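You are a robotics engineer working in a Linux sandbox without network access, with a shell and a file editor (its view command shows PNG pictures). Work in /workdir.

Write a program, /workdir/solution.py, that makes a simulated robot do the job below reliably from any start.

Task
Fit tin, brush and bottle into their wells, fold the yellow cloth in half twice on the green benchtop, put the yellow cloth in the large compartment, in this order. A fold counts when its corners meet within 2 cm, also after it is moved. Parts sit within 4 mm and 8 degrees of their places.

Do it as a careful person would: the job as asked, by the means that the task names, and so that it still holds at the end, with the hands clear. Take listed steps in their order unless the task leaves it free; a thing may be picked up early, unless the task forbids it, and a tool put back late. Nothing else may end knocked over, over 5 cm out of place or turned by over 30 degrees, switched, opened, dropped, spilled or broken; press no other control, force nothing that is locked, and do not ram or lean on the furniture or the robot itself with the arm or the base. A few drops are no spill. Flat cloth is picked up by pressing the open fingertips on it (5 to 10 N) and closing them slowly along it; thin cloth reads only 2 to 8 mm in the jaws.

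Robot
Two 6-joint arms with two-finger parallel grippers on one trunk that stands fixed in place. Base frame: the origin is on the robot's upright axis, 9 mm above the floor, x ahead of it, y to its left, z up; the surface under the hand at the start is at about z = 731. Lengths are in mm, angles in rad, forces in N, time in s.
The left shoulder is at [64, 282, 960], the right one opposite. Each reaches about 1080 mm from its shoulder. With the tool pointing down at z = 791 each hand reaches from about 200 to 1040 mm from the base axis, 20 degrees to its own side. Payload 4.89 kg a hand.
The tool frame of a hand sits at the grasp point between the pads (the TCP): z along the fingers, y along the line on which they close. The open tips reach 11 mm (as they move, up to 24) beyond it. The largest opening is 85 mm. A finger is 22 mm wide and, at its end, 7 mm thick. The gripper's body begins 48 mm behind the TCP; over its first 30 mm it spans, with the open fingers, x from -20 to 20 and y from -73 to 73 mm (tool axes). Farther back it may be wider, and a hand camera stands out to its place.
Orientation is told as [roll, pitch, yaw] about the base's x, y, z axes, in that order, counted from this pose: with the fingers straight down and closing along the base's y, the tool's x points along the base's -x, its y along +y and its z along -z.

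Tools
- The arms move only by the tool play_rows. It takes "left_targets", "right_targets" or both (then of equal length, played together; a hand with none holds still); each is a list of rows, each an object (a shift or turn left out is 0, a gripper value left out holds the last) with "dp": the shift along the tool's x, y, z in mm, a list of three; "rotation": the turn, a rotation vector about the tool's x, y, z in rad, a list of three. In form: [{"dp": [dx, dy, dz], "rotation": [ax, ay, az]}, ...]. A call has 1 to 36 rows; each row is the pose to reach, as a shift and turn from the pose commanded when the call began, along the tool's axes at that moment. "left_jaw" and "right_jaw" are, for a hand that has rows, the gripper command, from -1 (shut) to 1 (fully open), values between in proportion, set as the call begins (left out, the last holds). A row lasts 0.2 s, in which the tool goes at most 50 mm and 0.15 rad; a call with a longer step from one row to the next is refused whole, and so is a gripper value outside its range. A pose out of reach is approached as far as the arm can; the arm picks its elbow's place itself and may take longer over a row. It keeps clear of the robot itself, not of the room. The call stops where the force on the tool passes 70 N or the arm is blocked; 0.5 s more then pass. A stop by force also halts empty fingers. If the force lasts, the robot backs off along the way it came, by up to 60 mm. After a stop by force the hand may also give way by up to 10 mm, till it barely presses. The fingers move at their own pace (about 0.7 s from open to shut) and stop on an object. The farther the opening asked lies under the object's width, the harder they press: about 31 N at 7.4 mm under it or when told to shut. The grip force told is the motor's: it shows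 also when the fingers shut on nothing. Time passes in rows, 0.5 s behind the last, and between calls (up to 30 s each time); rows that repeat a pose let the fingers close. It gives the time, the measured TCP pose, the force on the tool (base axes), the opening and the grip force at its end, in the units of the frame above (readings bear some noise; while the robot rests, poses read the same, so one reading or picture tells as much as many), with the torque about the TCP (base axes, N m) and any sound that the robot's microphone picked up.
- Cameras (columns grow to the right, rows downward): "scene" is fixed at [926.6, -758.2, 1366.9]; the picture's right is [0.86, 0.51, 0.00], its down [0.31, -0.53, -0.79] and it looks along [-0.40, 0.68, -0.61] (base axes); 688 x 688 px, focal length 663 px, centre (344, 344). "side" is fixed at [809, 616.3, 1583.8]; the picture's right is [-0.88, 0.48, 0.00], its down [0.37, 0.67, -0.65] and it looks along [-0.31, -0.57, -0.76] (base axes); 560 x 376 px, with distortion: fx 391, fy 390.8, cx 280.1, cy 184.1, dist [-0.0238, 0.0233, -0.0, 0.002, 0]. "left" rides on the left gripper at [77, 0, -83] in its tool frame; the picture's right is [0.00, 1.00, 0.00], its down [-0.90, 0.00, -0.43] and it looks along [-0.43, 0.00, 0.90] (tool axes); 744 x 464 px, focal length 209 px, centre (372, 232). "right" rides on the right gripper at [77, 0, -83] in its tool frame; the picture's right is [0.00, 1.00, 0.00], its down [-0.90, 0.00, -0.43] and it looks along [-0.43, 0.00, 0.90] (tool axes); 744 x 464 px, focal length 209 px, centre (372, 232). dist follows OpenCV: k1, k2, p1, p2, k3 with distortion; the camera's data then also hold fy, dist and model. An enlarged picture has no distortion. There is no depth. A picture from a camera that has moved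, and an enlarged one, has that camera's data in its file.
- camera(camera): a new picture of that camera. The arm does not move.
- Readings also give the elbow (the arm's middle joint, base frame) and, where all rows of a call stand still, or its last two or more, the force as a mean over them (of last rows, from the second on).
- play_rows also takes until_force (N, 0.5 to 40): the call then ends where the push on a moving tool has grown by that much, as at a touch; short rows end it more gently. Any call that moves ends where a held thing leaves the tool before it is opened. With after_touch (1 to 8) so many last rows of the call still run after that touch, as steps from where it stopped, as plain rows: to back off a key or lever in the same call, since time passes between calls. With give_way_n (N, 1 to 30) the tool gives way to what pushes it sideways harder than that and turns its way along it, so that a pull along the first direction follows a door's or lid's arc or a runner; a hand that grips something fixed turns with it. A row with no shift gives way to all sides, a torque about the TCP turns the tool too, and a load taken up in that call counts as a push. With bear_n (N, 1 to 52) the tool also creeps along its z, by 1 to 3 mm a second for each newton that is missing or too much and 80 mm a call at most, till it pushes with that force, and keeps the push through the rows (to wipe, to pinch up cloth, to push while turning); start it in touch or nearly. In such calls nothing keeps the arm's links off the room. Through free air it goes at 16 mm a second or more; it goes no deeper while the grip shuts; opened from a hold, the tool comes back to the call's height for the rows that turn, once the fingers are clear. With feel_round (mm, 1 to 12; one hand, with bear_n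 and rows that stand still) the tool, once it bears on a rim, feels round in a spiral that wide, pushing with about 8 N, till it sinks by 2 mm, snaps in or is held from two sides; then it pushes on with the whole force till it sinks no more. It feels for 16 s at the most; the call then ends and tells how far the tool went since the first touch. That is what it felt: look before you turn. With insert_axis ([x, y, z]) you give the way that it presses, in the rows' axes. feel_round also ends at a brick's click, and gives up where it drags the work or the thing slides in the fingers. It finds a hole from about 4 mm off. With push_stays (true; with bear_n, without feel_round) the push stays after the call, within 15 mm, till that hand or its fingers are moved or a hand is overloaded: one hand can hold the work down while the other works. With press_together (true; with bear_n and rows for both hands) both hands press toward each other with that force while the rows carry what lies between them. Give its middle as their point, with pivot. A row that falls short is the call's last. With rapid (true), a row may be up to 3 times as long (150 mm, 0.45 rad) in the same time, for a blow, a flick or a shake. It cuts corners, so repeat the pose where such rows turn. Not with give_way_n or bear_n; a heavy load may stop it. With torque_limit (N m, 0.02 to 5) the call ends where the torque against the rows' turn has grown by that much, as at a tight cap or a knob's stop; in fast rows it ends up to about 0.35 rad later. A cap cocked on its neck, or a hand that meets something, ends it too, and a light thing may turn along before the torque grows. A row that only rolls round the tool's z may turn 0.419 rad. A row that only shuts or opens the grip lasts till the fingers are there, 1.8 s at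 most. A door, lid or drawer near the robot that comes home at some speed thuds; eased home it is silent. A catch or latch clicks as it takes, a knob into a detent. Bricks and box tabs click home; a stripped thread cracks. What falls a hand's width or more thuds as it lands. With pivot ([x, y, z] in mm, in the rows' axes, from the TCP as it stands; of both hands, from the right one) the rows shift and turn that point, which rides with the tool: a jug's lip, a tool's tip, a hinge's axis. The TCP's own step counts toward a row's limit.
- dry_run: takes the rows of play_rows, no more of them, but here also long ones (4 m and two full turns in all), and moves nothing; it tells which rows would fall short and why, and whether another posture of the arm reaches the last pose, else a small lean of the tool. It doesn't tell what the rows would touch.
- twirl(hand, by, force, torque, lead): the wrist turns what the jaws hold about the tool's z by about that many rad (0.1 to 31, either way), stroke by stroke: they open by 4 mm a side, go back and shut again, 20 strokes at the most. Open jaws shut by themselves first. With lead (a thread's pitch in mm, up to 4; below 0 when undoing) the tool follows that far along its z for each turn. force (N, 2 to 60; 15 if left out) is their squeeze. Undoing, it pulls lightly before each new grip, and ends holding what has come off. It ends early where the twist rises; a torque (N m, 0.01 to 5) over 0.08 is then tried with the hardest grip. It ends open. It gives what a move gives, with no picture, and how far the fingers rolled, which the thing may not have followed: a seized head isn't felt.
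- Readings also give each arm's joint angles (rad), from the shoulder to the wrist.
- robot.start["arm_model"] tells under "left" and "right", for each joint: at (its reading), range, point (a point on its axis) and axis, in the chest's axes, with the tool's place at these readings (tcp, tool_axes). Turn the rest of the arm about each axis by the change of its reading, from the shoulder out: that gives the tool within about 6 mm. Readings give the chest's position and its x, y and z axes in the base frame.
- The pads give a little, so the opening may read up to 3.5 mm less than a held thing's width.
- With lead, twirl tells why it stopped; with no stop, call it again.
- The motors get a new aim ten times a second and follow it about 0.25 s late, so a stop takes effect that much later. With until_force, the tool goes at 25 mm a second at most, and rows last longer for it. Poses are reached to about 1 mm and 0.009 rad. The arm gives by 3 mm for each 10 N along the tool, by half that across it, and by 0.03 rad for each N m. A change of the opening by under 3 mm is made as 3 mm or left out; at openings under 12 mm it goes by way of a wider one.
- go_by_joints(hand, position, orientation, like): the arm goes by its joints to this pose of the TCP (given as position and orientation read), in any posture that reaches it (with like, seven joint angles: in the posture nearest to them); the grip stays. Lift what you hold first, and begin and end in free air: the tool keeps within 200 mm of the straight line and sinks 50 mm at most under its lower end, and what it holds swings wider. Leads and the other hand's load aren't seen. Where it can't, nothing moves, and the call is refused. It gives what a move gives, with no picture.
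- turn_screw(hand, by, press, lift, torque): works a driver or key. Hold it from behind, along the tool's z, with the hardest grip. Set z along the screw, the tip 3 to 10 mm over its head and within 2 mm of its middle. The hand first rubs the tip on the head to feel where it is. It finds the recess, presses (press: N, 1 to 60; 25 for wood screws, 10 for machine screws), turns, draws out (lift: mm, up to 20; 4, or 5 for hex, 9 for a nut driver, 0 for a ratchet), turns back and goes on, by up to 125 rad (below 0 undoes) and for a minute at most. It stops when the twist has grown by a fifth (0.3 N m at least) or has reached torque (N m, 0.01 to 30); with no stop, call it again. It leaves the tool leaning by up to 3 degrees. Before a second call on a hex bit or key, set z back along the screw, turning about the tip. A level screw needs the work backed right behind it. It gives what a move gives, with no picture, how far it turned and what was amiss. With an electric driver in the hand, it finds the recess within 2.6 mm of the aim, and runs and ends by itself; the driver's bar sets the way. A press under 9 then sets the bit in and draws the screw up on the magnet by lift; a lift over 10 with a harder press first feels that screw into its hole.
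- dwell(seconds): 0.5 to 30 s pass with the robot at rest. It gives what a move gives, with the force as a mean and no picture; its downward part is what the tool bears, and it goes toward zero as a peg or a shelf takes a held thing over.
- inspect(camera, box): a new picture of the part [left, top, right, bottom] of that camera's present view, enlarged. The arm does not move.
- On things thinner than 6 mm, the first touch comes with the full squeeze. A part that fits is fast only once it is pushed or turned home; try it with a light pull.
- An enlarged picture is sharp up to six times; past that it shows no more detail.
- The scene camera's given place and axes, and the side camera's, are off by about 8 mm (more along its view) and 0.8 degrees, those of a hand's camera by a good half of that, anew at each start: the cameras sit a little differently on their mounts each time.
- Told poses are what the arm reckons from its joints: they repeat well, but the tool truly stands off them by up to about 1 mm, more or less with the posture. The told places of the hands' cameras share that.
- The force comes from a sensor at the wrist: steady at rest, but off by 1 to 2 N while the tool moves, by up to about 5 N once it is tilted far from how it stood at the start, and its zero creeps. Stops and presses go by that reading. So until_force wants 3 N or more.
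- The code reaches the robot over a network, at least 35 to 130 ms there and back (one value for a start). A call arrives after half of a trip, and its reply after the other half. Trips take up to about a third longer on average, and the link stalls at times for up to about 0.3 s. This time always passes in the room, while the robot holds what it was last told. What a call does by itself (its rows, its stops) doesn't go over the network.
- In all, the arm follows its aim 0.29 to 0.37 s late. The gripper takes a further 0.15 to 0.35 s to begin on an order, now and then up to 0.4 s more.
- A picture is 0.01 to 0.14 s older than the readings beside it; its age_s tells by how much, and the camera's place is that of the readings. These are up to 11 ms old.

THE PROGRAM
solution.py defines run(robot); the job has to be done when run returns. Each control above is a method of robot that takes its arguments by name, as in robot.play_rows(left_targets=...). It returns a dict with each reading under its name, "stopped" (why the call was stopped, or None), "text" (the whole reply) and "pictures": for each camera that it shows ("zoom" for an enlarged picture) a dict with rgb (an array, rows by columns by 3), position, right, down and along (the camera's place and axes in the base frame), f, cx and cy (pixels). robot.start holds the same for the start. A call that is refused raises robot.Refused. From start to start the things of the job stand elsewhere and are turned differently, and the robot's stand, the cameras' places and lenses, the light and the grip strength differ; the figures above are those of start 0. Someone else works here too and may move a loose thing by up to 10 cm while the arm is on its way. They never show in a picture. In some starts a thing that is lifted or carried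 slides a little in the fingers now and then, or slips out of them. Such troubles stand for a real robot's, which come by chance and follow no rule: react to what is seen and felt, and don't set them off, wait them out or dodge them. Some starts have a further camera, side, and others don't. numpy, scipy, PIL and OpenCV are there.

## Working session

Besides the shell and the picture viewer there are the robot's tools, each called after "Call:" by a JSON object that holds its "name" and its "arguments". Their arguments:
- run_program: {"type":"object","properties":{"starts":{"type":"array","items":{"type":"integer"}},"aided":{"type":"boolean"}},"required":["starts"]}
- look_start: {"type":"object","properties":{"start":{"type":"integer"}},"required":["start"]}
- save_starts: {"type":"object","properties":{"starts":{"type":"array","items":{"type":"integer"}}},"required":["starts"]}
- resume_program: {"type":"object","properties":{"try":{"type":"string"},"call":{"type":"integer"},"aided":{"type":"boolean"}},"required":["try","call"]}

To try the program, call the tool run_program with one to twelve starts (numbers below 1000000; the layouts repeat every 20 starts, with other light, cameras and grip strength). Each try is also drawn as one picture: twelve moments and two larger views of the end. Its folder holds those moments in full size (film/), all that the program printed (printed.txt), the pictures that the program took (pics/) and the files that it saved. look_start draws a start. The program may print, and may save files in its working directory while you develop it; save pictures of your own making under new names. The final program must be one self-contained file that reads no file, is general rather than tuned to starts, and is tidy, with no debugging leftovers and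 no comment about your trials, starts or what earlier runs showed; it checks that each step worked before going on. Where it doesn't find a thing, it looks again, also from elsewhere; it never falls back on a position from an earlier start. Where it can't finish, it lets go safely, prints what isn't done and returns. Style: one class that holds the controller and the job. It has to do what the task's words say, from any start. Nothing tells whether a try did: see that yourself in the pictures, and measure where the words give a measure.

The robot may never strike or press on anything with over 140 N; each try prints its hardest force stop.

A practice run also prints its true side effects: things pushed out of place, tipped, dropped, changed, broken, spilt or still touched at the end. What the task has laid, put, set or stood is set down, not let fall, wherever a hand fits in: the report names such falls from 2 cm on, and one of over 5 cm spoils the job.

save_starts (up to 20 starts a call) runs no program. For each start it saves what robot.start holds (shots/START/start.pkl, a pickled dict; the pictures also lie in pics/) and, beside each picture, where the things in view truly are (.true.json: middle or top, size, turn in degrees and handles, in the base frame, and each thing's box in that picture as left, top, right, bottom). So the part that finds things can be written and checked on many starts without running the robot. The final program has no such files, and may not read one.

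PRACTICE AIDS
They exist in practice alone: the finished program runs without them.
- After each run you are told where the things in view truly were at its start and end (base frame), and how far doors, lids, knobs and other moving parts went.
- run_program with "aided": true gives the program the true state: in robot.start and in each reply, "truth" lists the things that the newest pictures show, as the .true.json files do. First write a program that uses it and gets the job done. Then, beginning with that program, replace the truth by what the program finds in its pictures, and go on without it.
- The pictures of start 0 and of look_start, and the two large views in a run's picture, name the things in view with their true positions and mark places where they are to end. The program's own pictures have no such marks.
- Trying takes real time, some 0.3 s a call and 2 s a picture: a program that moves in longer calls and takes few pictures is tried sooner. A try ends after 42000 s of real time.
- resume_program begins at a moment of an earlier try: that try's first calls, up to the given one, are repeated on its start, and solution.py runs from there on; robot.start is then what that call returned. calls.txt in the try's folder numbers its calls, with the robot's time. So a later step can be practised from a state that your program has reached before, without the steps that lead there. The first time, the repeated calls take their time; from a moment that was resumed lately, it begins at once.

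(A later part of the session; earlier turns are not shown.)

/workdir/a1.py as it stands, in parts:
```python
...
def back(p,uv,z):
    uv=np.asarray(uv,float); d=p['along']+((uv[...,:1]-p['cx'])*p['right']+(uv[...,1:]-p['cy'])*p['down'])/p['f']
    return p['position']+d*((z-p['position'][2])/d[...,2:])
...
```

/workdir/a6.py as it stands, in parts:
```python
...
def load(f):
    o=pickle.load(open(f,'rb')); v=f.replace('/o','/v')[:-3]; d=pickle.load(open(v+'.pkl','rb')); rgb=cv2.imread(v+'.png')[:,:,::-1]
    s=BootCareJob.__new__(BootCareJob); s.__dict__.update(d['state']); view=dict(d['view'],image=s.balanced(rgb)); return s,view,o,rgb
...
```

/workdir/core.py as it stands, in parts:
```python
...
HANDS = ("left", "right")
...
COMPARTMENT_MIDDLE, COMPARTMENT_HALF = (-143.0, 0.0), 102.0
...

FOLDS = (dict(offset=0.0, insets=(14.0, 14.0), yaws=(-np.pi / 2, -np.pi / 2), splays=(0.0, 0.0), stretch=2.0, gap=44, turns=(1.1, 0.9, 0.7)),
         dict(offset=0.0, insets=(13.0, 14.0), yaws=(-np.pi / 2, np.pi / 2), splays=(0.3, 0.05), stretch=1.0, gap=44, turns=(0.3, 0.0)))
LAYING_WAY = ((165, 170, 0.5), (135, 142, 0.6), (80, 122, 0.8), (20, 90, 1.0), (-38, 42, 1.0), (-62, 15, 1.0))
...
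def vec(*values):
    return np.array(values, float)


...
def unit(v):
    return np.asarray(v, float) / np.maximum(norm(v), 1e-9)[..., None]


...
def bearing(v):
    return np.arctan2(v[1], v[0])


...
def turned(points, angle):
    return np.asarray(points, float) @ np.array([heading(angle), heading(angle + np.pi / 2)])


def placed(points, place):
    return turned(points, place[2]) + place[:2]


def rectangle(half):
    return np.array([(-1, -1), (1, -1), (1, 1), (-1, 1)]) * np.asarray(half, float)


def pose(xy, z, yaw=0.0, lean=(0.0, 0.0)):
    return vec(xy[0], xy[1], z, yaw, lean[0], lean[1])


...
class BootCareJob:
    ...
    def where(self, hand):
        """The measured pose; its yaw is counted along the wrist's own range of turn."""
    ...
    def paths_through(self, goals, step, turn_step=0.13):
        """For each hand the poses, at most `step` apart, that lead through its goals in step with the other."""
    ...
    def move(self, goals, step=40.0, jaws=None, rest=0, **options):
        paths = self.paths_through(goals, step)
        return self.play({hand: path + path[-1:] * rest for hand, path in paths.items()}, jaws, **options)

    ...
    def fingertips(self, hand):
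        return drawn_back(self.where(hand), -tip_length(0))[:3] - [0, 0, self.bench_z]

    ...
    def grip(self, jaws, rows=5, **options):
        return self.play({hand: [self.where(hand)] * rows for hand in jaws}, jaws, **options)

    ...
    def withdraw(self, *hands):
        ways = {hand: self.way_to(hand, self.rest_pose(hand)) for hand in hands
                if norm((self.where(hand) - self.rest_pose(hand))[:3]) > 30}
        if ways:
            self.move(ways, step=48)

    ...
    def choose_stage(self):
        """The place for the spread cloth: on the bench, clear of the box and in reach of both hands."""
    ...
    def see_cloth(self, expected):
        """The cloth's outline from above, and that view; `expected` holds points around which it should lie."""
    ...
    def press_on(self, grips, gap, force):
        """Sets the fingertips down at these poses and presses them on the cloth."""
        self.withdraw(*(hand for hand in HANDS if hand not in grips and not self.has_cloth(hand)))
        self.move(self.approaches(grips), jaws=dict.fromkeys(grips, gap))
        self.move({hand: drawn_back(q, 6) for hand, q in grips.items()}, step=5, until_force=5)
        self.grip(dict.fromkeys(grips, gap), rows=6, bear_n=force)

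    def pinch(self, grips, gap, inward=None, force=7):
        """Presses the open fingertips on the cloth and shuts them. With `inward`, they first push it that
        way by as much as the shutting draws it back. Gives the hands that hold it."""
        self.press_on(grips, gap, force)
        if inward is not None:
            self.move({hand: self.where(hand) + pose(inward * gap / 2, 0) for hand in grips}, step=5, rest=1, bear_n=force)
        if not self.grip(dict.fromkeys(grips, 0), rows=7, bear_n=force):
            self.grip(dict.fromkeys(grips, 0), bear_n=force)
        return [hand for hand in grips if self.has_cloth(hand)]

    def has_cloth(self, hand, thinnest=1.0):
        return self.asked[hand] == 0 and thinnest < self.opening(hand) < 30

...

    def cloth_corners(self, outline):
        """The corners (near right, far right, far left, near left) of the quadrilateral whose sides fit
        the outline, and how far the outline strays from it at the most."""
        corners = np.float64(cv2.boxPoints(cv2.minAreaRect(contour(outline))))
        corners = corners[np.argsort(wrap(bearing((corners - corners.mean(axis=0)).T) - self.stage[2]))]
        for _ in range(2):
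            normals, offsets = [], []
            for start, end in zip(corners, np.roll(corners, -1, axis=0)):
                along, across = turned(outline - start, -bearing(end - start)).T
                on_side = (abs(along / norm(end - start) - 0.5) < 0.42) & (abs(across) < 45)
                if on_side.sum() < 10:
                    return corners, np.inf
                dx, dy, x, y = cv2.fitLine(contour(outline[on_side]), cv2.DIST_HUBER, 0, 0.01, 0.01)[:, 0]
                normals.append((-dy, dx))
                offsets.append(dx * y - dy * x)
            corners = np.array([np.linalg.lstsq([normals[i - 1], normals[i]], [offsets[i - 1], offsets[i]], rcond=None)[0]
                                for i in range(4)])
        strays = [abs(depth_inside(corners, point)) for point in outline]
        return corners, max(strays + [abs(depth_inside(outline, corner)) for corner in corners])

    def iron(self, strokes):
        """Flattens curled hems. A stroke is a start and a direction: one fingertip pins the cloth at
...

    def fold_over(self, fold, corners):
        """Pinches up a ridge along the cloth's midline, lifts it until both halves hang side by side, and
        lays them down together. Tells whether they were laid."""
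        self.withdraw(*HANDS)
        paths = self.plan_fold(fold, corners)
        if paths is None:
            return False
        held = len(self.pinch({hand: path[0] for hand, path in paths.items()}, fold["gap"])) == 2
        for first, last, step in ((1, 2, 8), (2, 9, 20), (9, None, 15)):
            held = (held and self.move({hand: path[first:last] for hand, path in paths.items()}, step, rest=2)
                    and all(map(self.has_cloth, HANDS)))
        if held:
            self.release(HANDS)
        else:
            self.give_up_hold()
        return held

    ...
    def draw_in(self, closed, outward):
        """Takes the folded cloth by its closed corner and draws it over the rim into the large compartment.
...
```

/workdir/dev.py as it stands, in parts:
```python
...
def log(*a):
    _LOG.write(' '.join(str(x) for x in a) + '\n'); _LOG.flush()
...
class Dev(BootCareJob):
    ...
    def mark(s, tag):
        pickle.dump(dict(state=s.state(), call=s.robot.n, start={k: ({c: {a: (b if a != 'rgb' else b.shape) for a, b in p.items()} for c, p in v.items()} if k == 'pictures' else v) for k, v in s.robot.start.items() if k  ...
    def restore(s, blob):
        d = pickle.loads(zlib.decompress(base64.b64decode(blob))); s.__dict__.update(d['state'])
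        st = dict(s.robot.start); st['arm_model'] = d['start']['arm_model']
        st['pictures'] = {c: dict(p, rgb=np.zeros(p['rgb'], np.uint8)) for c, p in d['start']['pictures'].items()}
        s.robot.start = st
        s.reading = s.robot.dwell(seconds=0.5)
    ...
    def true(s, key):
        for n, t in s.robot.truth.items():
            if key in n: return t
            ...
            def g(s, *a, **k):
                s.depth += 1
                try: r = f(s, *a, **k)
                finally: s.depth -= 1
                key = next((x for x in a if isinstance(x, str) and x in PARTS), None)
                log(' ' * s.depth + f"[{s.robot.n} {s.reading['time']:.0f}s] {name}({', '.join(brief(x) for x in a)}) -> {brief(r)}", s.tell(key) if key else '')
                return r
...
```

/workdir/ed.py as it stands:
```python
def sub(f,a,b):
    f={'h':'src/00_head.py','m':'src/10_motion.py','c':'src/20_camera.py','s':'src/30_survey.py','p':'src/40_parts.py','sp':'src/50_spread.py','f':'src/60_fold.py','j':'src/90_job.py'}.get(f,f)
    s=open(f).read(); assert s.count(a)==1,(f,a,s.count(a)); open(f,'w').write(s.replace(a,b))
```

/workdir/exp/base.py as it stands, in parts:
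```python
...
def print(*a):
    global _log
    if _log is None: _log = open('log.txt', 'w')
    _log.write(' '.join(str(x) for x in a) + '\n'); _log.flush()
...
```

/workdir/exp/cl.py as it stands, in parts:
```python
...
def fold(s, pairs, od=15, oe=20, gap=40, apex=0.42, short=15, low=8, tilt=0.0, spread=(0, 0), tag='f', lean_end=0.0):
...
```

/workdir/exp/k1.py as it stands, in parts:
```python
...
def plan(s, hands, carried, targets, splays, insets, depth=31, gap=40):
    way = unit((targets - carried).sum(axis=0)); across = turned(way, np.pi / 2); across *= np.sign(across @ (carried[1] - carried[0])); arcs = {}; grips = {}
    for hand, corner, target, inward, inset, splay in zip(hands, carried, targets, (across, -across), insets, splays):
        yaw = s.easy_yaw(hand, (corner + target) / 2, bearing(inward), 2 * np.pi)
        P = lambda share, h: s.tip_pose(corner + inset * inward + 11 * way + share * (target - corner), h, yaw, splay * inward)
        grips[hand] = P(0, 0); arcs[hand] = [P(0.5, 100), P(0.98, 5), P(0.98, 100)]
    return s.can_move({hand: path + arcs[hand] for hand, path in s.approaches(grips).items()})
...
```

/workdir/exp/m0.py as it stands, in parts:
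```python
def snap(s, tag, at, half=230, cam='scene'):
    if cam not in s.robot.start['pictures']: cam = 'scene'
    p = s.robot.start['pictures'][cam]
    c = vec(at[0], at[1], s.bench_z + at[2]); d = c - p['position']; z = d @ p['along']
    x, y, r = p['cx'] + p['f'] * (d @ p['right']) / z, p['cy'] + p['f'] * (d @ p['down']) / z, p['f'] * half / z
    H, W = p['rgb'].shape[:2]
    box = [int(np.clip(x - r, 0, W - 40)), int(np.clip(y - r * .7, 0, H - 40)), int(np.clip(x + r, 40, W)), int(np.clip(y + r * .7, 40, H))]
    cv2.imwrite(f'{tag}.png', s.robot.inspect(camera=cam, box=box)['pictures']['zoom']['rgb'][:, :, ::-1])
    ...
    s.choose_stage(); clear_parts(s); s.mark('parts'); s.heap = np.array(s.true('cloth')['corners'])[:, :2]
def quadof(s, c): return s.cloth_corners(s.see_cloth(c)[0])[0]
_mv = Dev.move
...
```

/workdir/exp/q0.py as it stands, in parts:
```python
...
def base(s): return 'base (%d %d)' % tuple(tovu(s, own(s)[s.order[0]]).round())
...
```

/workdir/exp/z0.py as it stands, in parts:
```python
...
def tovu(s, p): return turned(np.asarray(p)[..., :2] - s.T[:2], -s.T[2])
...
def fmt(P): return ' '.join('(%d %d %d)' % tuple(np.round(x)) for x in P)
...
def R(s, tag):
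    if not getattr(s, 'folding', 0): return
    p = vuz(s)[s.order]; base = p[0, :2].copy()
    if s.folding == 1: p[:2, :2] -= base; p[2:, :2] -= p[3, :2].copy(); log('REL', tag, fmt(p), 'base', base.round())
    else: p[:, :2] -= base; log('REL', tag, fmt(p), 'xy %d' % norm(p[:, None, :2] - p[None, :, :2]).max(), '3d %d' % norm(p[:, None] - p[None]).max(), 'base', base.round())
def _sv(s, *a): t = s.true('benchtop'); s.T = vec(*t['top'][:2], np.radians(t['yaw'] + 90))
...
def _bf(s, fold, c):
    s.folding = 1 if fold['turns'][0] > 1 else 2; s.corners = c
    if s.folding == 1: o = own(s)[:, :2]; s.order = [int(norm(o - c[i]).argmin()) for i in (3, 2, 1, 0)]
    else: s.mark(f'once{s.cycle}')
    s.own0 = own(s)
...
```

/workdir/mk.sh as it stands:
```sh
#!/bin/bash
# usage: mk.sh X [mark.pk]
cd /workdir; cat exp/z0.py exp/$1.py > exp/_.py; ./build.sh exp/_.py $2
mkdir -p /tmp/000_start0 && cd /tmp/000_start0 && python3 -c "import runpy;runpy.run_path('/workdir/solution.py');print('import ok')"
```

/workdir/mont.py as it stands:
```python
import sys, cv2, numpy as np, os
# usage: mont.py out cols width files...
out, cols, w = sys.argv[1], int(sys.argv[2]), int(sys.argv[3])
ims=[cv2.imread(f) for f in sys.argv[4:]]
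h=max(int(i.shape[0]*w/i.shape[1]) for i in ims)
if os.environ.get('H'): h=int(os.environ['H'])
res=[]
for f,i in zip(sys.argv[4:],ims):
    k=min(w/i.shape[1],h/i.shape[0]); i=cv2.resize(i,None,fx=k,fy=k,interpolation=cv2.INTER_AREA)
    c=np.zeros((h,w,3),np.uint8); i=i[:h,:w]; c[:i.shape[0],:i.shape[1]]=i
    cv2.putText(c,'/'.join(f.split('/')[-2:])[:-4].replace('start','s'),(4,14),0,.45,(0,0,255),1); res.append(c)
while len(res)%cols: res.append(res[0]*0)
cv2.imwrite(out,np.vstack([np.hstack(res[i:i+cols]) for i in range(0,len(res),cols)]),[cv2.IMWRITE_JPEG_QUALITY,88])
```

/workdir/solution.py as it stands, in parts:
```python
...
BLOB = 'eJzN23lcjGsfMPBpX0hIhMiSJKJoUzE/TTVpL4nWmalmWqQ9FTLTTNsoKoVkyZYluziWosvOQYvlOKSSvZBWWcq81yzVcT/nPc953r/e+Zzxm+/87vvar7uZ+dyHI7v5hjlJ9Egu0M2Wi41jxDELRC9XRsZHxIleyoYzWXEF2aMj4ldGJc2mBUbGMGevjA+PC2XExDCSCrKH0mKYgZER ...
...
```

```bash
cd /workdir && python3 - <<'E'
from ed import sub
sub('h','''stretch=2.0, gap=44,''','''stretch=2.0, gap=44, force=7, thinnest=(1.0, 1.0),''')
sub('h','''stretch=1.0, gap=44,''','''stretch=1.0, gap=44, force=16, thinnest=(3.8, 2.0),''')
sub('h','''insets=(13.0, 14.0)''','''insets=(14.0, 14.0)''')
sub('f','''    def fold_over(self, fold, corners):''','''    def pinch_ridge(self, fold, grips):
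        """Pinches up both ends of the midline, and again with a firmer push where layers were missed.
        Tells whether both hands hold all layers."""
        missing = list(grips)
        for force in fold["force"] + vec(0, 4, 8, 8):
            if force > fold["force"]:
                self.grip(dict.fromkeys(missing, fold["gap"]), bear_n=7)
            self.pinch({hand: grips[hand] for hand in missing}, fold["gap"], force=force)
            missing = [hand for hand, least in zip(HANDS, fold["thinnest"]) if not self.has_cloth(hand, least)]
            if not missing:
                break
        return not missing

    def fold_over(self, fold, corners):''')
sub('f','''len(self.pinch({hand: path[0] for hand, path in paths.items()}, fold["gap"])) == 2''','''self.pinch_ridge(fold, {hand: path[0] for hand, path in paths.items()})''')
sub('sp','''    def pinch(self, grips, gap, inward=None, force=7):
        """Presses the open fingertips on the cloth and shuts them. With `inward`, they first push it that
        way by as much as the shutting draws it back. Gives the hands that hold it."""
        self.press_on(grips, gap, force)
        if inward is not None:
            self.move({hand: self.where(hand) + pose(inward * gap / 2, 0) for hand in grips}, step=5, rest=1, bear_n=force)
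''','''    def pinch(self, grips, gap, force=7):
        """Presses the open fingertips on the cloth and shuts them. Gives the hands that hold it."""
        self.press_on(grips, gap, force)
''')
sub('exp/z0.py',"fold['turns'][0] > 1 else 2","fold['thinnest'][0] < 2 else 2")
sub('exp/z0.py','''    if s.folding == 1: p[:2, :2] -= base; p[2:, :2] -= p[3, :2].copy(); log('REL', tag, fmt(p), 'base', base.round())
    else: p[:, :2] -= base; log(''','''    if s.folding == 1: p[:2, :2] -= base; p[2:, :2] -= p[3, :2].copy(); p[:, :2] = turned(p[:, :2], -s.plan[1]); log('REL', tag, fmt(p), 'base', base.round())
    else: p = p[[1, 0, 3, 2]]; p[:, :2] = turned(p[:, :2] - p[0, :2], np.pi / 4 - bearing(p[:, :2].mean(0) - tovu(s, s.true('cloth')['centre']))); log(''')
E
cat exp/m0.py - > exp/m5.py <<'E'
_mv2 = Dev.move
def _move2(s, goals, *a, **k):
    r = _mv2(s, goals, *a, **k)
    if getattr(s, 'verbose', 0): R(s, 'mv')
    return r
Dev.move = _move2
def iron_all(s, c):
    d = unit(c - c.mean(0))
    for l, r in ((2, 1), (3, 0)): s.iron({'left': (c[l] - 60 * d[l], d[l]), 'right': (c[r] - 60 * d[r], d[r])})
@guarded
def run(s):
    s.restore(BLOB); s.cycle = 0; s.folding = 0; s.picks = {}; _sv(s); s.choose_stage()
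    c = quadof(s, s.corners); s.withdraw(*HANDS); iron_all(s, c); c = quadof(s, c); s.fold_over(FOLDS[0], c)
    c = quadof(s, c); s.fold_over(FOLDS[1], c); c = quadof(s, c); s.corners = c; s.mark('twice'); snap(s, 'twice', vec(*c.mean(0), 0), 140)
    s.verbose = 1; s.draw_in(c[0], unit(c[0] - c[2])); s.verbose = 0
    c = quadof(s, placed(rectangle((80, 80)) + COMPARTMENT_MIDDLE, s.box)); snap(s, 'boxed', vec(*c.mean(0), 0), 140)
E
./mk.sh m5 runs/020_start0/mark_flat.pk && python3 names.py core.py; python3 -c "
import pickle; d=pickle.load(open('runs/068_start0/v019.pkl','rb')); print([t for n,t in d['truth'].items() if 'cloth' in n])"
```

```text
import ok
undefined attrs []
unused methods ['__init__', 'run']
undefined names ['trouble']
unused top ['PINCH_GAP', 'PINCH_DEPTH', 'run']
[{'name': 'yellow cloth', 'centre': [676.0, -31.0, 732.0], 'corners': [[848.0, -23.0, 737.0], [566.0, 96.0, 731.0], [497.0, -45.0, 734.0], [789.0, -169.0, 732.0]], 'top_z': 744.0, 'own_corners': [[848.0, -23.0, 737.0], [560.0, 89.0, 744.0], [566.0, 96.0, 731.0], [848.0, -27.0, 737.0]], 'lies_open': 0.52}]
```

Call:
{"name": "resume_program", "arguments": {"try": "020_start0", "call": 259, "aided": true}}

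```text
start 0: the program ran to its end; ended at 951 s after 87 calls; force stops 0; side effects: none; picture: runs/069_start0/film.png
truly, at the start (base frame, mm): red balm tin middle [557.0, 405.0, 743.0], turned 30.0 degrees; boot brush middle [581.0, 296.0, 745.0], turned 75.0 degrees; small oil bottle middle [532.0, 163.0, 764.0], turned -27.0 degrees; yellow cloth middle [764.0, 230.0, 752.0], its own corners [[713.0, 371.0, 736.0], [737.0, 219.0, 731.0], [889.0, 146.0, 731.0], [675.0, 188.0, 731.0]], 28% lying open; green benchtop top [816.0, -4.0, 731.0], turned -86.0 degrees; large compartment top [644.0, -351.0, 735.0], turned -86.0 degrees; black care box middle [684.0, -348.0, 746.0], turned -86.0 degrees
truly, at the end (base frame, mm): red balm tin middle [557.0, 405.0, 743.0], turned 30.0 degrees; boot brush middle [476.0, 543.0, 745.0], turned 35.0 degrees; small oil bottle middle [576.0, 549.0, 764.0], turned 20.0 degrees; yellow cloth middle [630.0, -283.0, 748.0], its own corners [[670.0, -407.0, 735.0], [580.0, -151.0, 744.0], [588.0, -145.0, 731.0], [613.0, -365.0, 740.0]], 26% lying open; green benchtop top [816.0, -4.0, 731.0], turned -86.0 degrees; large compartment top [644.0, -351.0, 735.0], turned -86.0 degrees; black care box middle [684.0, -348.0, 746.0], turned -86.0 degrees
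```

```bash
cd /workdir && cut -c1-160 runs/069_start0/log.txt; H=300 python3 mont.py view/m.jpg 2 480 runs/069_start0/{tip0l,tip0r,twice,boxed}.png
```

```text
SEE [4 745s] (-7 -124 0) (-6 188 9) (-306 190 11) (-318 -111 7) open 1.0 quad [317. 311. 313. 316.] stray 8 [6. 3. 8. 7.]
  iron
  iron
SEE [35 806s] (-12 -128 0) (-3 186 8) (-310 195 8) (-321 -113 6) open 0.99 quad [313. 310. 313. 316.] stray 6 [2. 3. 6. 5.]
plan [0.  1.1 0.7]
WIDTHS [2.9, 3.2]
REL pinch (0 0 8) (112 -246 8) (111 -254 0) (0 0 6) base [-289.  199.]
REL down (0 0 0) (-4 3 13) (4 2 5) (0 0 5) base [-246.  117.]
W [2.9, 2.9]
REL fold1 (0 0 0) (-4 3 13) (4 2 5) (0 0 5) base [-246.  117.]
SEE [50 854s] (32 -21 5) (-251 115 13) (-246 117 0) (31 -25 5) open 0.52 quad [160. 318. 157. 317.] stray 5 [0. 5. 5. 2.]
MARK once0 call 50
plan [0.  0.3 0.7]
WIDTHS [2.3, 3.2]
REL pinch (0 0 11) (12 9 0) (236 -213 7) (236 -210 7) xy 318 3d 318 base [-255.  106.]
WIDTHS [6.8]
REL pinch (0 0 11) (7 8 0) (231 -214 6) (230 -210 6) xy 314 3d 314 base [-254.  100.]
LIFTED [4.3, 3.2]
REL down (0 0 22) (9 9 9) (231 -206 12) (229 -206 13) xy 309 3d 309 base [-192.  123.]
W [4.3, 3.2]
REL fold2 (0 0 13) (9 9 0) (240 -195 4) (235 -201 6) xy 309 3d 309 base [-187.  124.]
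SEE [74 920s] (-99 -171 6) (-199 121 13) (-187 124 0) (-92 -169 4) open 0.31 quad [ 94. 313.  87. 323.] stray 4 [3. 4. 4. 1.]
MARK twice call 74
REL mv (0 0 13) (9 9 0) (240 -195 4) (235 -201 6) xy 309 3d 309 base [-187.  124.]
REL mv (0 0 13) (9 9 0) (239 -196 4) (233 -202 6) xy 309 3d 309 base [-187.  124.]
WIDTHS [2.0]
REL pinch (0 0 14) (5 8 0) (249 -184 6) (239 -205 7) xy 316 3d 316 base [-183.  121.]
REL mv (0 0 14) (10 -2 0) (-141 -165 9) (-165 -224 4) xy 282 3d 282 base [-215.  -94.]
REL mv (0 0 13) (5 -8 0) (-216 -19 9) (-261 -73 4) xy 274 3d 274 base [-237. -125.]
REL down (0 0 13) (5 -8 0) (-216 -19 9) (-261 -73 4) xy 274 3d 274 base [-237. -125.]
W [24.5, 2.0]
REL mv (0 0 13) (6 -8 0) (-215 -25 9) (-259 -80 4) xy 274 3d 274 base [-237. -125.]
REL stowed (0 0 13) (6 -8 0) (-215 -25 9) (-259 -80 4) xy 274 3d 274 base [-237. -125.]
SEE [86 951s] (-174 -392 4) (-246 -130 13) (-237 -125 0) (-228 -346 9) open 0.26 quad [ 70. 268. 128. 323.] stray 41 [34.  1. 41.  2.]
END 950.8 real 649.9682004451752 cpu 2.738737242
```

View /workdir/view/m.jpg

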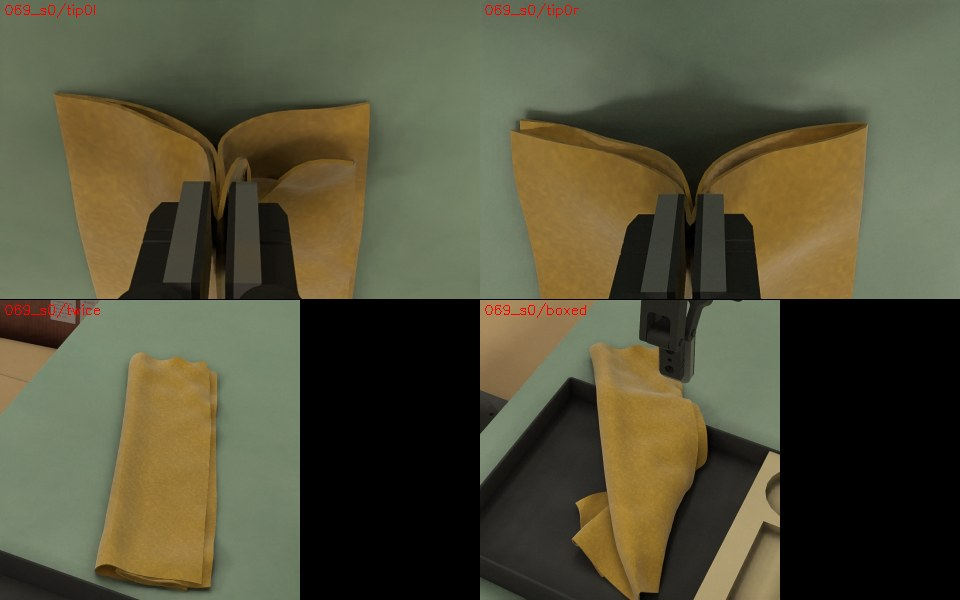

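```bash
cd /workdir && python3 - <<'E'
from ed import sub
sub('sp','''    def cloth_corners(self, outline):
        """The corners (near right, far right, far left, near left) of the quadrilateral whose sides fit
        the outline, and how far the outline strays from it at the most."""''','''    def cloth_corners(self, outline, turn=0.0):
        """The corners (near right, far right, far left, near left, on a stage turned by `turn`) of the
        quadrilateral whose sides fit the outline, and how far the outline strays from it at the most."""''')
sub('sp','''.T) - self.stage[2]))]''','''.T) - self.stage[2] - turn))]''')
sub('exp/m0.py','def quadof(s, c): return s.cloth_corners(s.see_cloth(c)[0])[0]','def quadof(s, c, turn=0.0): return s.cloth_corners(s.see_cloth(c)[0], turn)[0]')
E
cat >> exp/m0.py <<'E'
_mv2 = Dev.move
def _move2(s, goals, *a, **k):
    r = _mv2(s, goals, *a, **k)
    if getattr(s, 'verbose', 0): R(s, 'mv')
    return r
Dev.move = _move2
E
cat exp/m0.py - > exp/m5.py <<'E'
@guarded
def run(s):
    s.restore(BLOB); s.cycle = 0; s.folding = 0; s.picks = {}; _sv(s); s.choose_stage()
    c = quadof(s, s.corners); s.fold_over(FOLDS[0], c)
    c = quadof(s, c, -0.6); s.fold_over(dict(FOLDS[1], force=18), c); c = quadof(s, c); s.corners = c; s.mark('twice'); snap(s, 'twice', vec(*c.mean(0), 0), 140)
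    s.verbose = 1; s.draw_in(c[0], unit(c[0] - c[2])); s.verbose = 0
    c = quadof(s, placed(rectangle((80, 80)) + COMPARTMENT_MIDDLE, s.box)); snap(s, 'boxed', vec(*c.mean(0), 0), 140)
E
./mk.sh m5 runs/020_start0/mark_flat.pk && python3 names.py core.py
```

```text
import ok
undefined attrs []
unused methods ['__init__', 'run']
undefined names ['trouble']
unused top ['PINCH_GAP', 'PINCH_DEPTH', 'run']
```

Call:
{"name": "resume_program", "arguments": {"try": "020_start0", "call": 259, "aided": true}}

```text
start 0: the program ran to its end; ended at 880 s after 49 calls; force stops 0; side effects: none; picture: runs/070_start0/film.png
truly, at the start (base frame, mm): red balm tin middle [557.0, 405.0, 743.0], turned 30.0 degrees; boot brush middle [581.0, 296.0, 745.0], turned 75.0 degrees; small oil bottle middle [532.0, 163.0, 764.0], turned -27.0 degrees; yellow cloth middle [764.0, 230.0, 752.0], its own corners [[713.0, 371.0, 736.0], [737.0, 219.0, 731.0], [889.0, 146.0, 731.0], [675.0, 188.0, 731.0]], 28% lying open; green benchtop top [816.0, -4.0, 731.0], turned -86.0 degrees; large compartment top [644.0, -351.0, 735.0], turned -86.0 degrees; black care box middle [684.0, -348.0, 746.0], turned -86.0 degrees
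truly, at the end (base frame, mm): red balm tin middle [557.0, 405.0, 743.0], turned 30.0 degrees; boot brush middle [476.0, 543.0, 745.0], turned 35.0 degrees; small oil bottle middle [576.0, 549.0, 764.0], turned 20.0 degrees; yellow cloth middle [647.0, -352.0, 740.0], its own corners [[590.0, -267.0, 750.0], [581.0, -275.0, 735.0], [587.0, -268.0, 744.0], [595.0, -265.0, 750.0]], 26% lying open; green benchtop top [816.0, -4.0, 731.0], turned -86.0 degrees; large compartment top [644.0, -351.0, 735.0], turned -86.0 degrees; black care box middle [684.0, -348.0, 746.0], turned -86.0 degrees
```

```bash
cd /workdir && cut -c1-160 runs/070_start0/log.txt | tail -n +6; H=300 python3 mont.py view/m.jpg 2 480 runs/070_start0/{tip0l,tip0r,twice,boxed}.png
```

```text
W [2.9, 2.3]
REL fold1 (0 0 0) (-5 1 13) (3 -3 8) (0 0 6) base [-243.  113.]
SEE [19 793s] (31 -28 8) (-246 109 13) (-243 113 0) (27 -30 6) open 0.51 quad [161. 315. 159. 318.] stray 8 [6. 4. 8. 1.]
MARK once0 call 19
plan [0.  0.3 0.7]
WIDTHS [5.9, 3.6]
REL pinch (0 0 14) (4 6 0) (202 -182 6) (205 -182 8) xy 275 3d 275 base [-224.  107.]
LIFTED [4.9, 3.6]
REL down (0 0 0) (18 16 14) (25 9 21) (25 15 22) xy 29 3d 36 base [-97.  71.]
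W [4.3, 3.6]
REL fold2 (0 0 0) (18 16 14) (25 10 20) (25 15 22) xy 29 3d 36 base [-97.  71.]
SEE [36 842s] (-90 72 22) (-110 51 0) (-97 71 14) (-89 67 20) open 0.26 quad [161. 160. 164. 159.] stray 4 [2. 4. 3. 0.]
MARK twice call 36
REL mv (0 0 0) (18 16 14) (25 10 20) (25 15 22) xy 29 3d 36 base [-97.  71.]
REL mv (0 0 0) (18 16 14) (25 10 20) (25 15 22) xy 29 3d 36 base [-97.  71.]
WIDTHS [4.3]
REL pinch (0 0 0) (18 10 15) (23 4 21) (23 9 23) xy 24 3d 33 base [-95.  65.]
REL mv (0 0 32) (10 -3 37) (15 -10 38) (15 -5 42) xy 17 3d 18 base [-214. -229.]
REL mv (0 0 4) (8 -5 13) (12 -12 19) (10 -7 20) xy 16 3d 22 base [-247. -248.]
REL down (0 0 4) (8 -5 13) (12 -12 19) (10 -7 20) xy 16 3d 22 base [-247. -248.]
W [24.5, 4.0]
REL mv (0 0 4) (8 -5 13) (12 -12 19) (9 -8 19) xy 17 3d 22 base [-247. -247.]
REL stowed (0 0 4) (8 -5 13) (12 -12 19) (9 -8 19) xy 17 3d 22 base [-247. -247.]
SEE [48 880s] (-244 -247 19) (-253 -254 4) (-247 -247 13) (-239 -245 19) open 0.26 quad [156. 158. 168. 170.] stray 9 [3. 0. 6. 9.]
END 880.0 real 395.9714093208313 cpu 2.168955158
```

View /workdir/view/m.jpg

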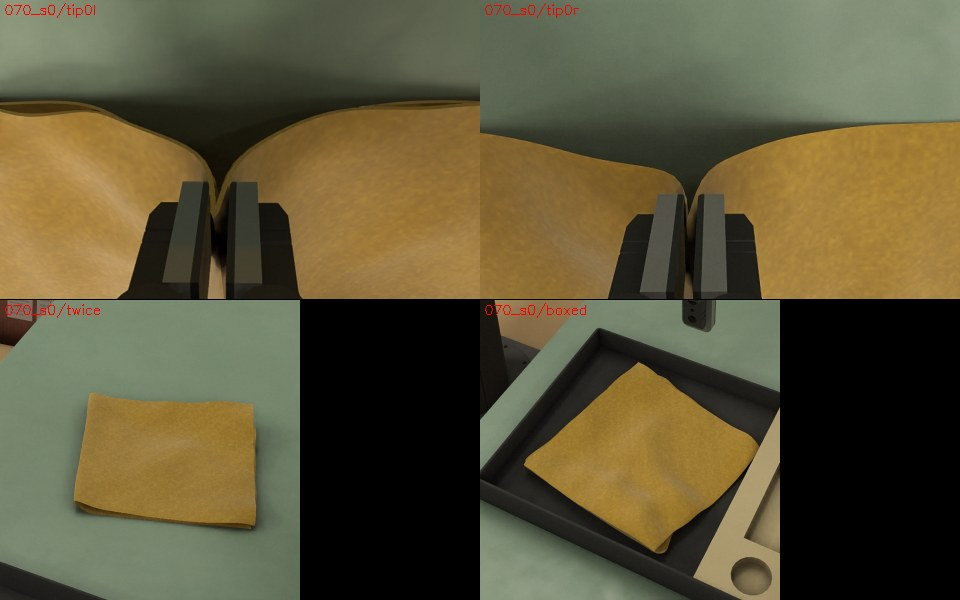

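```bash
cd /workdir && python3 - <<'E'
from ed import sub
sub('h','''((165, 170, 0.5), (135, 142, 0.6), (80, 122, 0.8), (20, 90, 1.0), (-38, 42, 1.0), (-62, 15, 1.0))''','''((185, 170, 0.5), (180, 155, 0.5), (130, 142, 0.6), (80, 129, 0.8), (10, 100, 1.0), (-40, 45, 1.0), (-62, 15, 1.0))''')
E
cat exp/m0.py - > exp/m6.py <<'E'
_mv3 = Dev.move
def _move3(s, goals, step=40.0, *a, **k):
    if step == 15 and len(goals) == 2:
        for i in range(len(goals['left'])):
            R(s, 'way%d' % i); snap(s, f'way{i}', s.fingertips('left') * (1, 1, 0.4), 150, 'side'); r = _mv3(s, {h: g[i] for h, g in goals.items()}, step)
        return r
    return _mv3(s, goals, step, *a, **k)
Dev.move = _move3
@guarded
def run(s):
    s.restore(BLOB); c = s.corners; s.fold_over(dict(FOLDS[1], force=18), c); c = quadof(s, c)
E
./mk.sh m6 runs/070_start0/mark_once0.pk && python3 names.py core.py
```

```text
import ok
undefined attrs []
unused methods ['__init__', 'run']
undefined names ['trouble']
unused top ['PINCH_GAP', 'PINCH_DEPTH', 'run']
```

Call:
{"name": "resume_program", "arguments": {"try": "070_start0", "call": 19, "aided": true}}

```text
start 0: the program ran to its end; ended at 139 s after 32 calls; force stops 0; side effects: none; picture: runs/071_start0/film.png
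truly, at the start (base frame, mm): red balm tin middle [557.0, 405.0, 743.0], turned 30.0 degrees; boot brush middle [581.0, 296.0, 745.0], turned 75.0 degrees; small oil bottle middle [532.0, 163.0, 764.0], turned -27.0 degrees; yellow cloth middle [764.0, 230.0, 752.0], its own corners [[713.0, 371.0, 736.0], [737.0, 219.0, 731.0], [889.0, 146.0, 731.0], [675.0, 188.0, 731.0]], 28% lying open; green benchtop top [816.0, -4.0, 731.0], turned -86.0 degrees; large compartment top [644.0, -351.0, 735.0], turned -86.0 degrees; black care box middle [684.0, -348.0, 746.0], turned -86.0 degrees
truly, at the end (base frame, mm): red balm tin middle [557.0, 405.0, 743.0], turned 30.0 degrees; boot brush middle [581.0, 296.0, 745.0], turned 75.0 degrees; small oil bottle middle [532.0, 163.0, 764.0], turned -27.0 degrees; yellow cloth middle [764.0, 230.0, 752.0], its own corners [[713.0, 371.0, 736.0], [737.0, 219.0, 731.0], [889.0, 146.0, 731.0], [675.0, 188.0, 731.0]], 28% lying open; green benchtop top [816.0, -4.0, 731.0], turned -86.0 degrees; large compartment top [644.0, -351.0, 735.0], turned -86.0 degrees
```

```bash
cd /workdir && cut -c1-160 runs/071_start0/log.txt; H=260 python3 mont.py view/m.jpg 3 370 runs/071_start0/way*.png
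```

```text
MARK once0 call 1
plan [0.  0.3 0.7]
WIDTHS [1.6, 0.0]
REL pinch (0 0 0) (-153 -71 0) (16 68 0) (132 -78 5) xy 285 3d 285 base [ 83. 145.]
   STOP 12 stopped in row 1 (right hand): the held thing left the tool; the commanded pose is now the measured one
WIDTHS [0.0, 0.0]
REL pinch (0 0 0) (-153 -71 0) (16 68 0) (132 -78 5) xy 285 3d 285 base [ 83. 145.]
WIDTHS [0.0, 3.6]
REL pinch (0 0 0) (-153 -71 0) (16 68 0) (132 -78 5) xy 285 3d 285 base [ 83. 145.]
WIDTHS [0.0]
REL pinch (0 0 0) (-153 -71 0) (16 68 0) (132 -78 5) xy 285 3d 285 base [ 83. 145.]
REL down (0 0 0) (-153 -71 0) (16 68 0) (132 -78 5) xy 285 3d 285 base [ 83. 145.]
W [0.0, 3.2]
LOST
SEE [32 139s] (-77 381 5) (-63 228 0) (83 145 0) (-127 201 0) open 0.28 quad [122. 320. 292.  68.] stray 49 [17.  1. 41.  1.]
END 139.1 real 71.84960913658142 cpu 0.862985313[ WARN:0@0.009] global loadsave.cpp:275 findDecoder imread_('runs/071_start0/way*.png'): can't open/read file: check file path/integrity
Traceback (most recent call last):
  File "/workdir/mont.py", line 5, in <module>
    h=max(int(i.shape[0]*w/i.shape[1]) for i in ims)
  File "/workdir/mont.py", line 5, in <genexpr>
    h=max(int(i.shape[0]*w/i.shape[1]) for i in ims)
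              ^^^^^^^
AttributeError: 'NoneType' object has no attribute 'shape'
```

View /workdir/view/m.jpg

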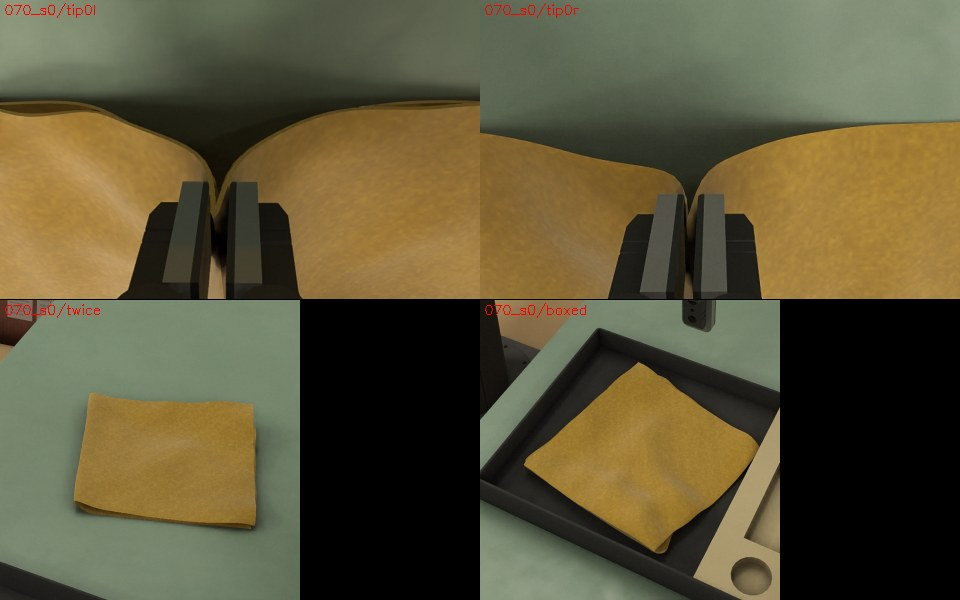

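```bash
cd /workdir && wc -l runs/070_start0/calls.txt; sed -n '1,3p;258,262p;276,280p' runs/070_start0/calls.txt | cut -c1-140
```

```text
308 runs/070_start0/calls.txt
1 1.7 s play_rows
2 1.8 s camera
3 1.9 s camera
258 741.6 s camera
259 741.8 s inspect
260 742.9 s dwell
261 745.0 s play_rows
262 745.1 s camera
276 793.0 s play_rows
277 793.0 s camera
278 793.2 s inspect
279 797.6 s play_rows
280 797.6 s dry_run
```

Call:
{"name": "resume_program", "arguments": {"try": "070_start0", "call": 278, "aided": true}}

```text
start 0: the program ran to its end; ended at 850 s after 29 calls; force stops 0; side effects: none; picture: runs/072_start0/film.png
truly, at the start (base frame, mm): red balm tin middle [557.0, 405.0, 743.0], turned 30.0 degrees; boot brush middle [581.0, 296.0, 745.0], turned 75.0 degrees; small oil bottle middle [532.0, 163.0, 764.0], turned -27.0 degrees; yellow cloth middle [764.0, 230.0, 752.0], its own corners [[713.0, 371.0, 736.0], [737.0, 219.0, 731.0], [889.0, 146.0, 731.0], [675.0, 188.0, 731.0]], 28% lying open; green benchtop top [816.0, -4.0, 731.0], turned -86.0 degrees; large compartment top [644.0, -351.0, 735.0], turned -86.0 degrees; black care box middle [684.0, -348.0, 746.0], turned -86.0 degrees
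truly, at the end (base frame, mm): red balm tin middle [557.0, 405.0, 743.0], turned 30.0 degrees; boot brush middle [476.0, 543.0, 745.0], turned 35.0 degrees; small oil bottle middle [576.0, 549.0, 764.0], turned 20.0 degrees; yellow cloth middle [676.0, -33.0, 735.0], its own corners [[721.0, 63.0, 743.0], [704.0, 41.0, 731.0], [718.0, 59.0, 737.0], [725.0, 59.0, 744.0]], 27% lying open; green benchtop top [816.0, -4.0, 731.0], turned -86.0 degrees; large compartment top [644.0, -351.0, 735.0], turned -86.0 degrees; black care box middle [684.0, -348.0, 746.0], turned -86.0 degrees
```

```bash
cd /workdir && cut -c1-160 runs/072_start0/log.txt; H=260 python3 mont.py view/m.jpg 3 370 runs/072_start0/way*.png
```

```text
MARK once0 call 1
plan [0.  0.3 0.7]
WIDTHS [5.9, 3.6]
REL pinch (0 0 14) (3 5 0) (200 -184 6) (204 -183 8) xy 275 3d 275 base [-225.  106.]
LIFTED [4.9, 3.6]
REL way0 (0 0 39) (20 -8 32) (29 -21 31) (37 -23 33) xy 43 3d 44 base [  8. 103.]
REL way1 (0 0 25) (17 -7 18) (25 -19 16) (33 -21 18) xy 39 3d 40 base [  1. 102.]
REL way2 (0 0 12) (28 -16 7) (31 -22 4) (42 -27 6) xy 49 3d 50 base [-37.  91.]
REL way3 (0 0 0) (39 -5 5) (46 -7 5) (49 -5 4) xy 49 3d 49 base [-50.  86.]
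REL way4 (0 0 0) (27 11 0) (35 8 5) (36 13 6) xy 37 3d 38 base [-81.  78.]
REL way5 (0 0 0) (23 12 2) (30 10 8) (28 16 8) xy 32 3d 33 base [-85.  74.]
REL down (0 0 0) (20 13 6) (26 9 12) (24 16 12) xy 28 3d 31 base [-93.  71.]
W [4.3, 3.6]
REL fold2 (0 0 0) (19 12 6) (26 10 13) (24 15 12) xy 27 3d 30 base [-93.  70.]
SEE [29 850s] (-90 73 12) (-109 53 0) (-93 70 6) (-86 69 13) open 0.27 quad [162. 162. 165. 159.] stray 6 [ 2.  3.  6. -0.]
END 849.8 real 214.27435851097107 cpu 1.162624887
```

View /workdir/view/m.jpg

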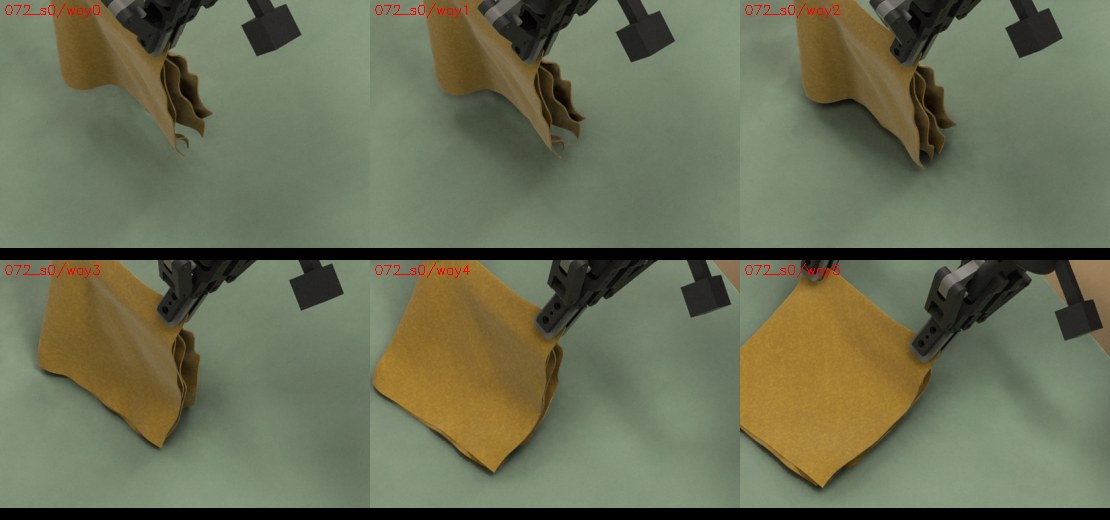

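```bash
cd /workdir && python3 - <<'E'
from ed import sub
sub('h','''((185, 170, 0.5), (180, 155, 0.5), (130, 142, 0.6), (80, 129, 0.8), (10, 100, 1.0), (-40, 45, 1.0), (-62, 15, 1.0))''','''((170, 160, 0.5), (50, 100, 0.8), (-48, 36, 1.0), (-62, 15, 1.0))''')
sub('f','''        for first, last, step in ((1, 2, 8), (2, 9, 20), (9, None, 15)):
            held = (held and self.move({hand: path[first:last] for hand, path in paths.items()}, step, rest=2)
''','''        for first, last, step in ((1, 2, 8), (2, 9, 20), (9, None, 145)):
            held = (held and self.move({hand: path[first:last] for hand, path in paths.items()}, step, rest=2, rapid=step > 50)
''')
sub('m','''        paths = self.paths_through(goals, step)
''','''        paths = self.paths_through(goals, step, 0.4 if options.get("rapid") else 0.13)
''')
sub('m','step, turn_step=0.13):','step, turn_step):')
E
cat exp/m0.py - > exp/m6.py <<'E'
@guarded
def run(s):
    s.restore(BLOB); c = s.corners; s.verbose = 1; s.fold_over(dict(FOLDS[1], force=18), c); c = quadof(s, c); snap(s, 'twice', vec(*c.mean(0), 0), 140, 'side')
E
./mk.sh m6 runs/070_start0/mark_once0.pk && python3 names.py core.py
```

```text
import ok
undefined attrs []
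unused methods ['__init__', 'run']
undefined names ['trouble']
unused top ['PINCH_GAP', 'PINCH_DEPTH', 'run']
```

Call:
{"name": "resume_program", "arguments": {"try": "070_start0", "call": 278, "aided": true}}

```text
start 0: the program ran to its end; ended at 839 s after 19 calls; force stops 0; side effects: none; picture: runs/073_start0/film.png
truly, at the start (base frame, mm): red balm tin middle [557.0, 405.0, 743.0], turned 30.0 degrees; boot brush middle [581.0, 296.0, 745.0], turned 75.0 degrees; small oil bottle middle [532.0, 163.0, 764.0], turned -27.0 degrees; yellow cloth middle [764.0, 230.0, 752.0], its own corners [[713.0, 371.0, 736.0], [737.0, 219.0, 731.0], [889.0, 146.0, 731.0], [675.0, 188.0, 731.0]], 28% lying open; green benchtop top [816.0, -4.0, 731.0], turned -86.0 degrees; large compartment top [644.0, -351.0, 735.0], turned -86.0 degrees; black care box middle [684.0, -348.0, 746.0], turned -86.0 degrees
truly, at the end (base frame, mm): red balm tin middle [557.0, 405.0, 743.0], turned 30.0 degrees; boot brush middle [476.0, 543.0, 745.0], turned 35.0 degrees; small oil bottle middle [576.0, 549.0, 764.0], turned 20.0 degrees; yellow cloth middle [676.0, -33.0, 736.0], its own corners [[721.0, 61.0, 753.0], [706.0, 52.0, 736.0], [718.0, 58.0, 745.0], [724.0, 56.0, 752.0]], 26% lying open; green benchtop top [816.0, -4.0, 731.0], turned -86.0 degrees; large compartment top [644.0, -351.0, 735.0], turned -86.0 degrees; black care box middle [684.0, -348.0, 746.0], turned -86.0 degrees
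```

```bash
cd /workdir && cut -c1-160 runs/073_start0/log.txt | tail -11; tail -9 runs/073_start0/calls.txt
```

```text
REL mv (0 0 14) (3 5 0) (191 -174 6) (194 -173 8) xy 261 3d 261 base [-222.  103.]
REL mv (0 0 31) (24 -12 23) (32 -24 22) (41 -26 24) xy 48 3d 49 base [ -4. 101.]
REL mv (0 0 5) (13 1 14) (18 -3 21) (17 2 23) xy 18 3d 24 base [-93.  69.]
REL down (0 0 5) (13 1 14) (18 -3 21) (17 2 23) xy 18 3d 24 base [-93.  69.]
W [4.3, 3.2]
REL mv (0 0 5) (13 1 14) (18 -2 21) (17 3 22) xy 18 3d 24 base [-93.  69.]
REL fold2 (0 0 5) (13 1 14) (18 -2 21) (17 3 22) xy 18 3d 24 base [-93.  69.]
REL mv (0 0 5) (13 1 14) (18 -2 21) (17 3 22) xy 18 3d 24 base [-93.  69.]
REL mv (0 0 5) (13 1 14) (18 -2 21) (17 3 22) xy 18 3d 24 base [-93.  69.]
SEE [18 838s] (-90 71 22) (-106 64 5) (-93 69 14) (-88 66 21) open 0.26 quad [162. 162. 164. 158.] stray 4 [3. 3. 4. 1.]
END 838.4 real 128.7252767086029 cpu 0.802843919
289 821.9 s play_rows
290 823.7 s play_rows
291 825.9 s play_rows
292 828.0 s play_rows
293 833.7 s play_rows
294 838.4 s play_rows
295 838.5 s camera
296 838.6 s inspect
297 838.7 s inspect
```

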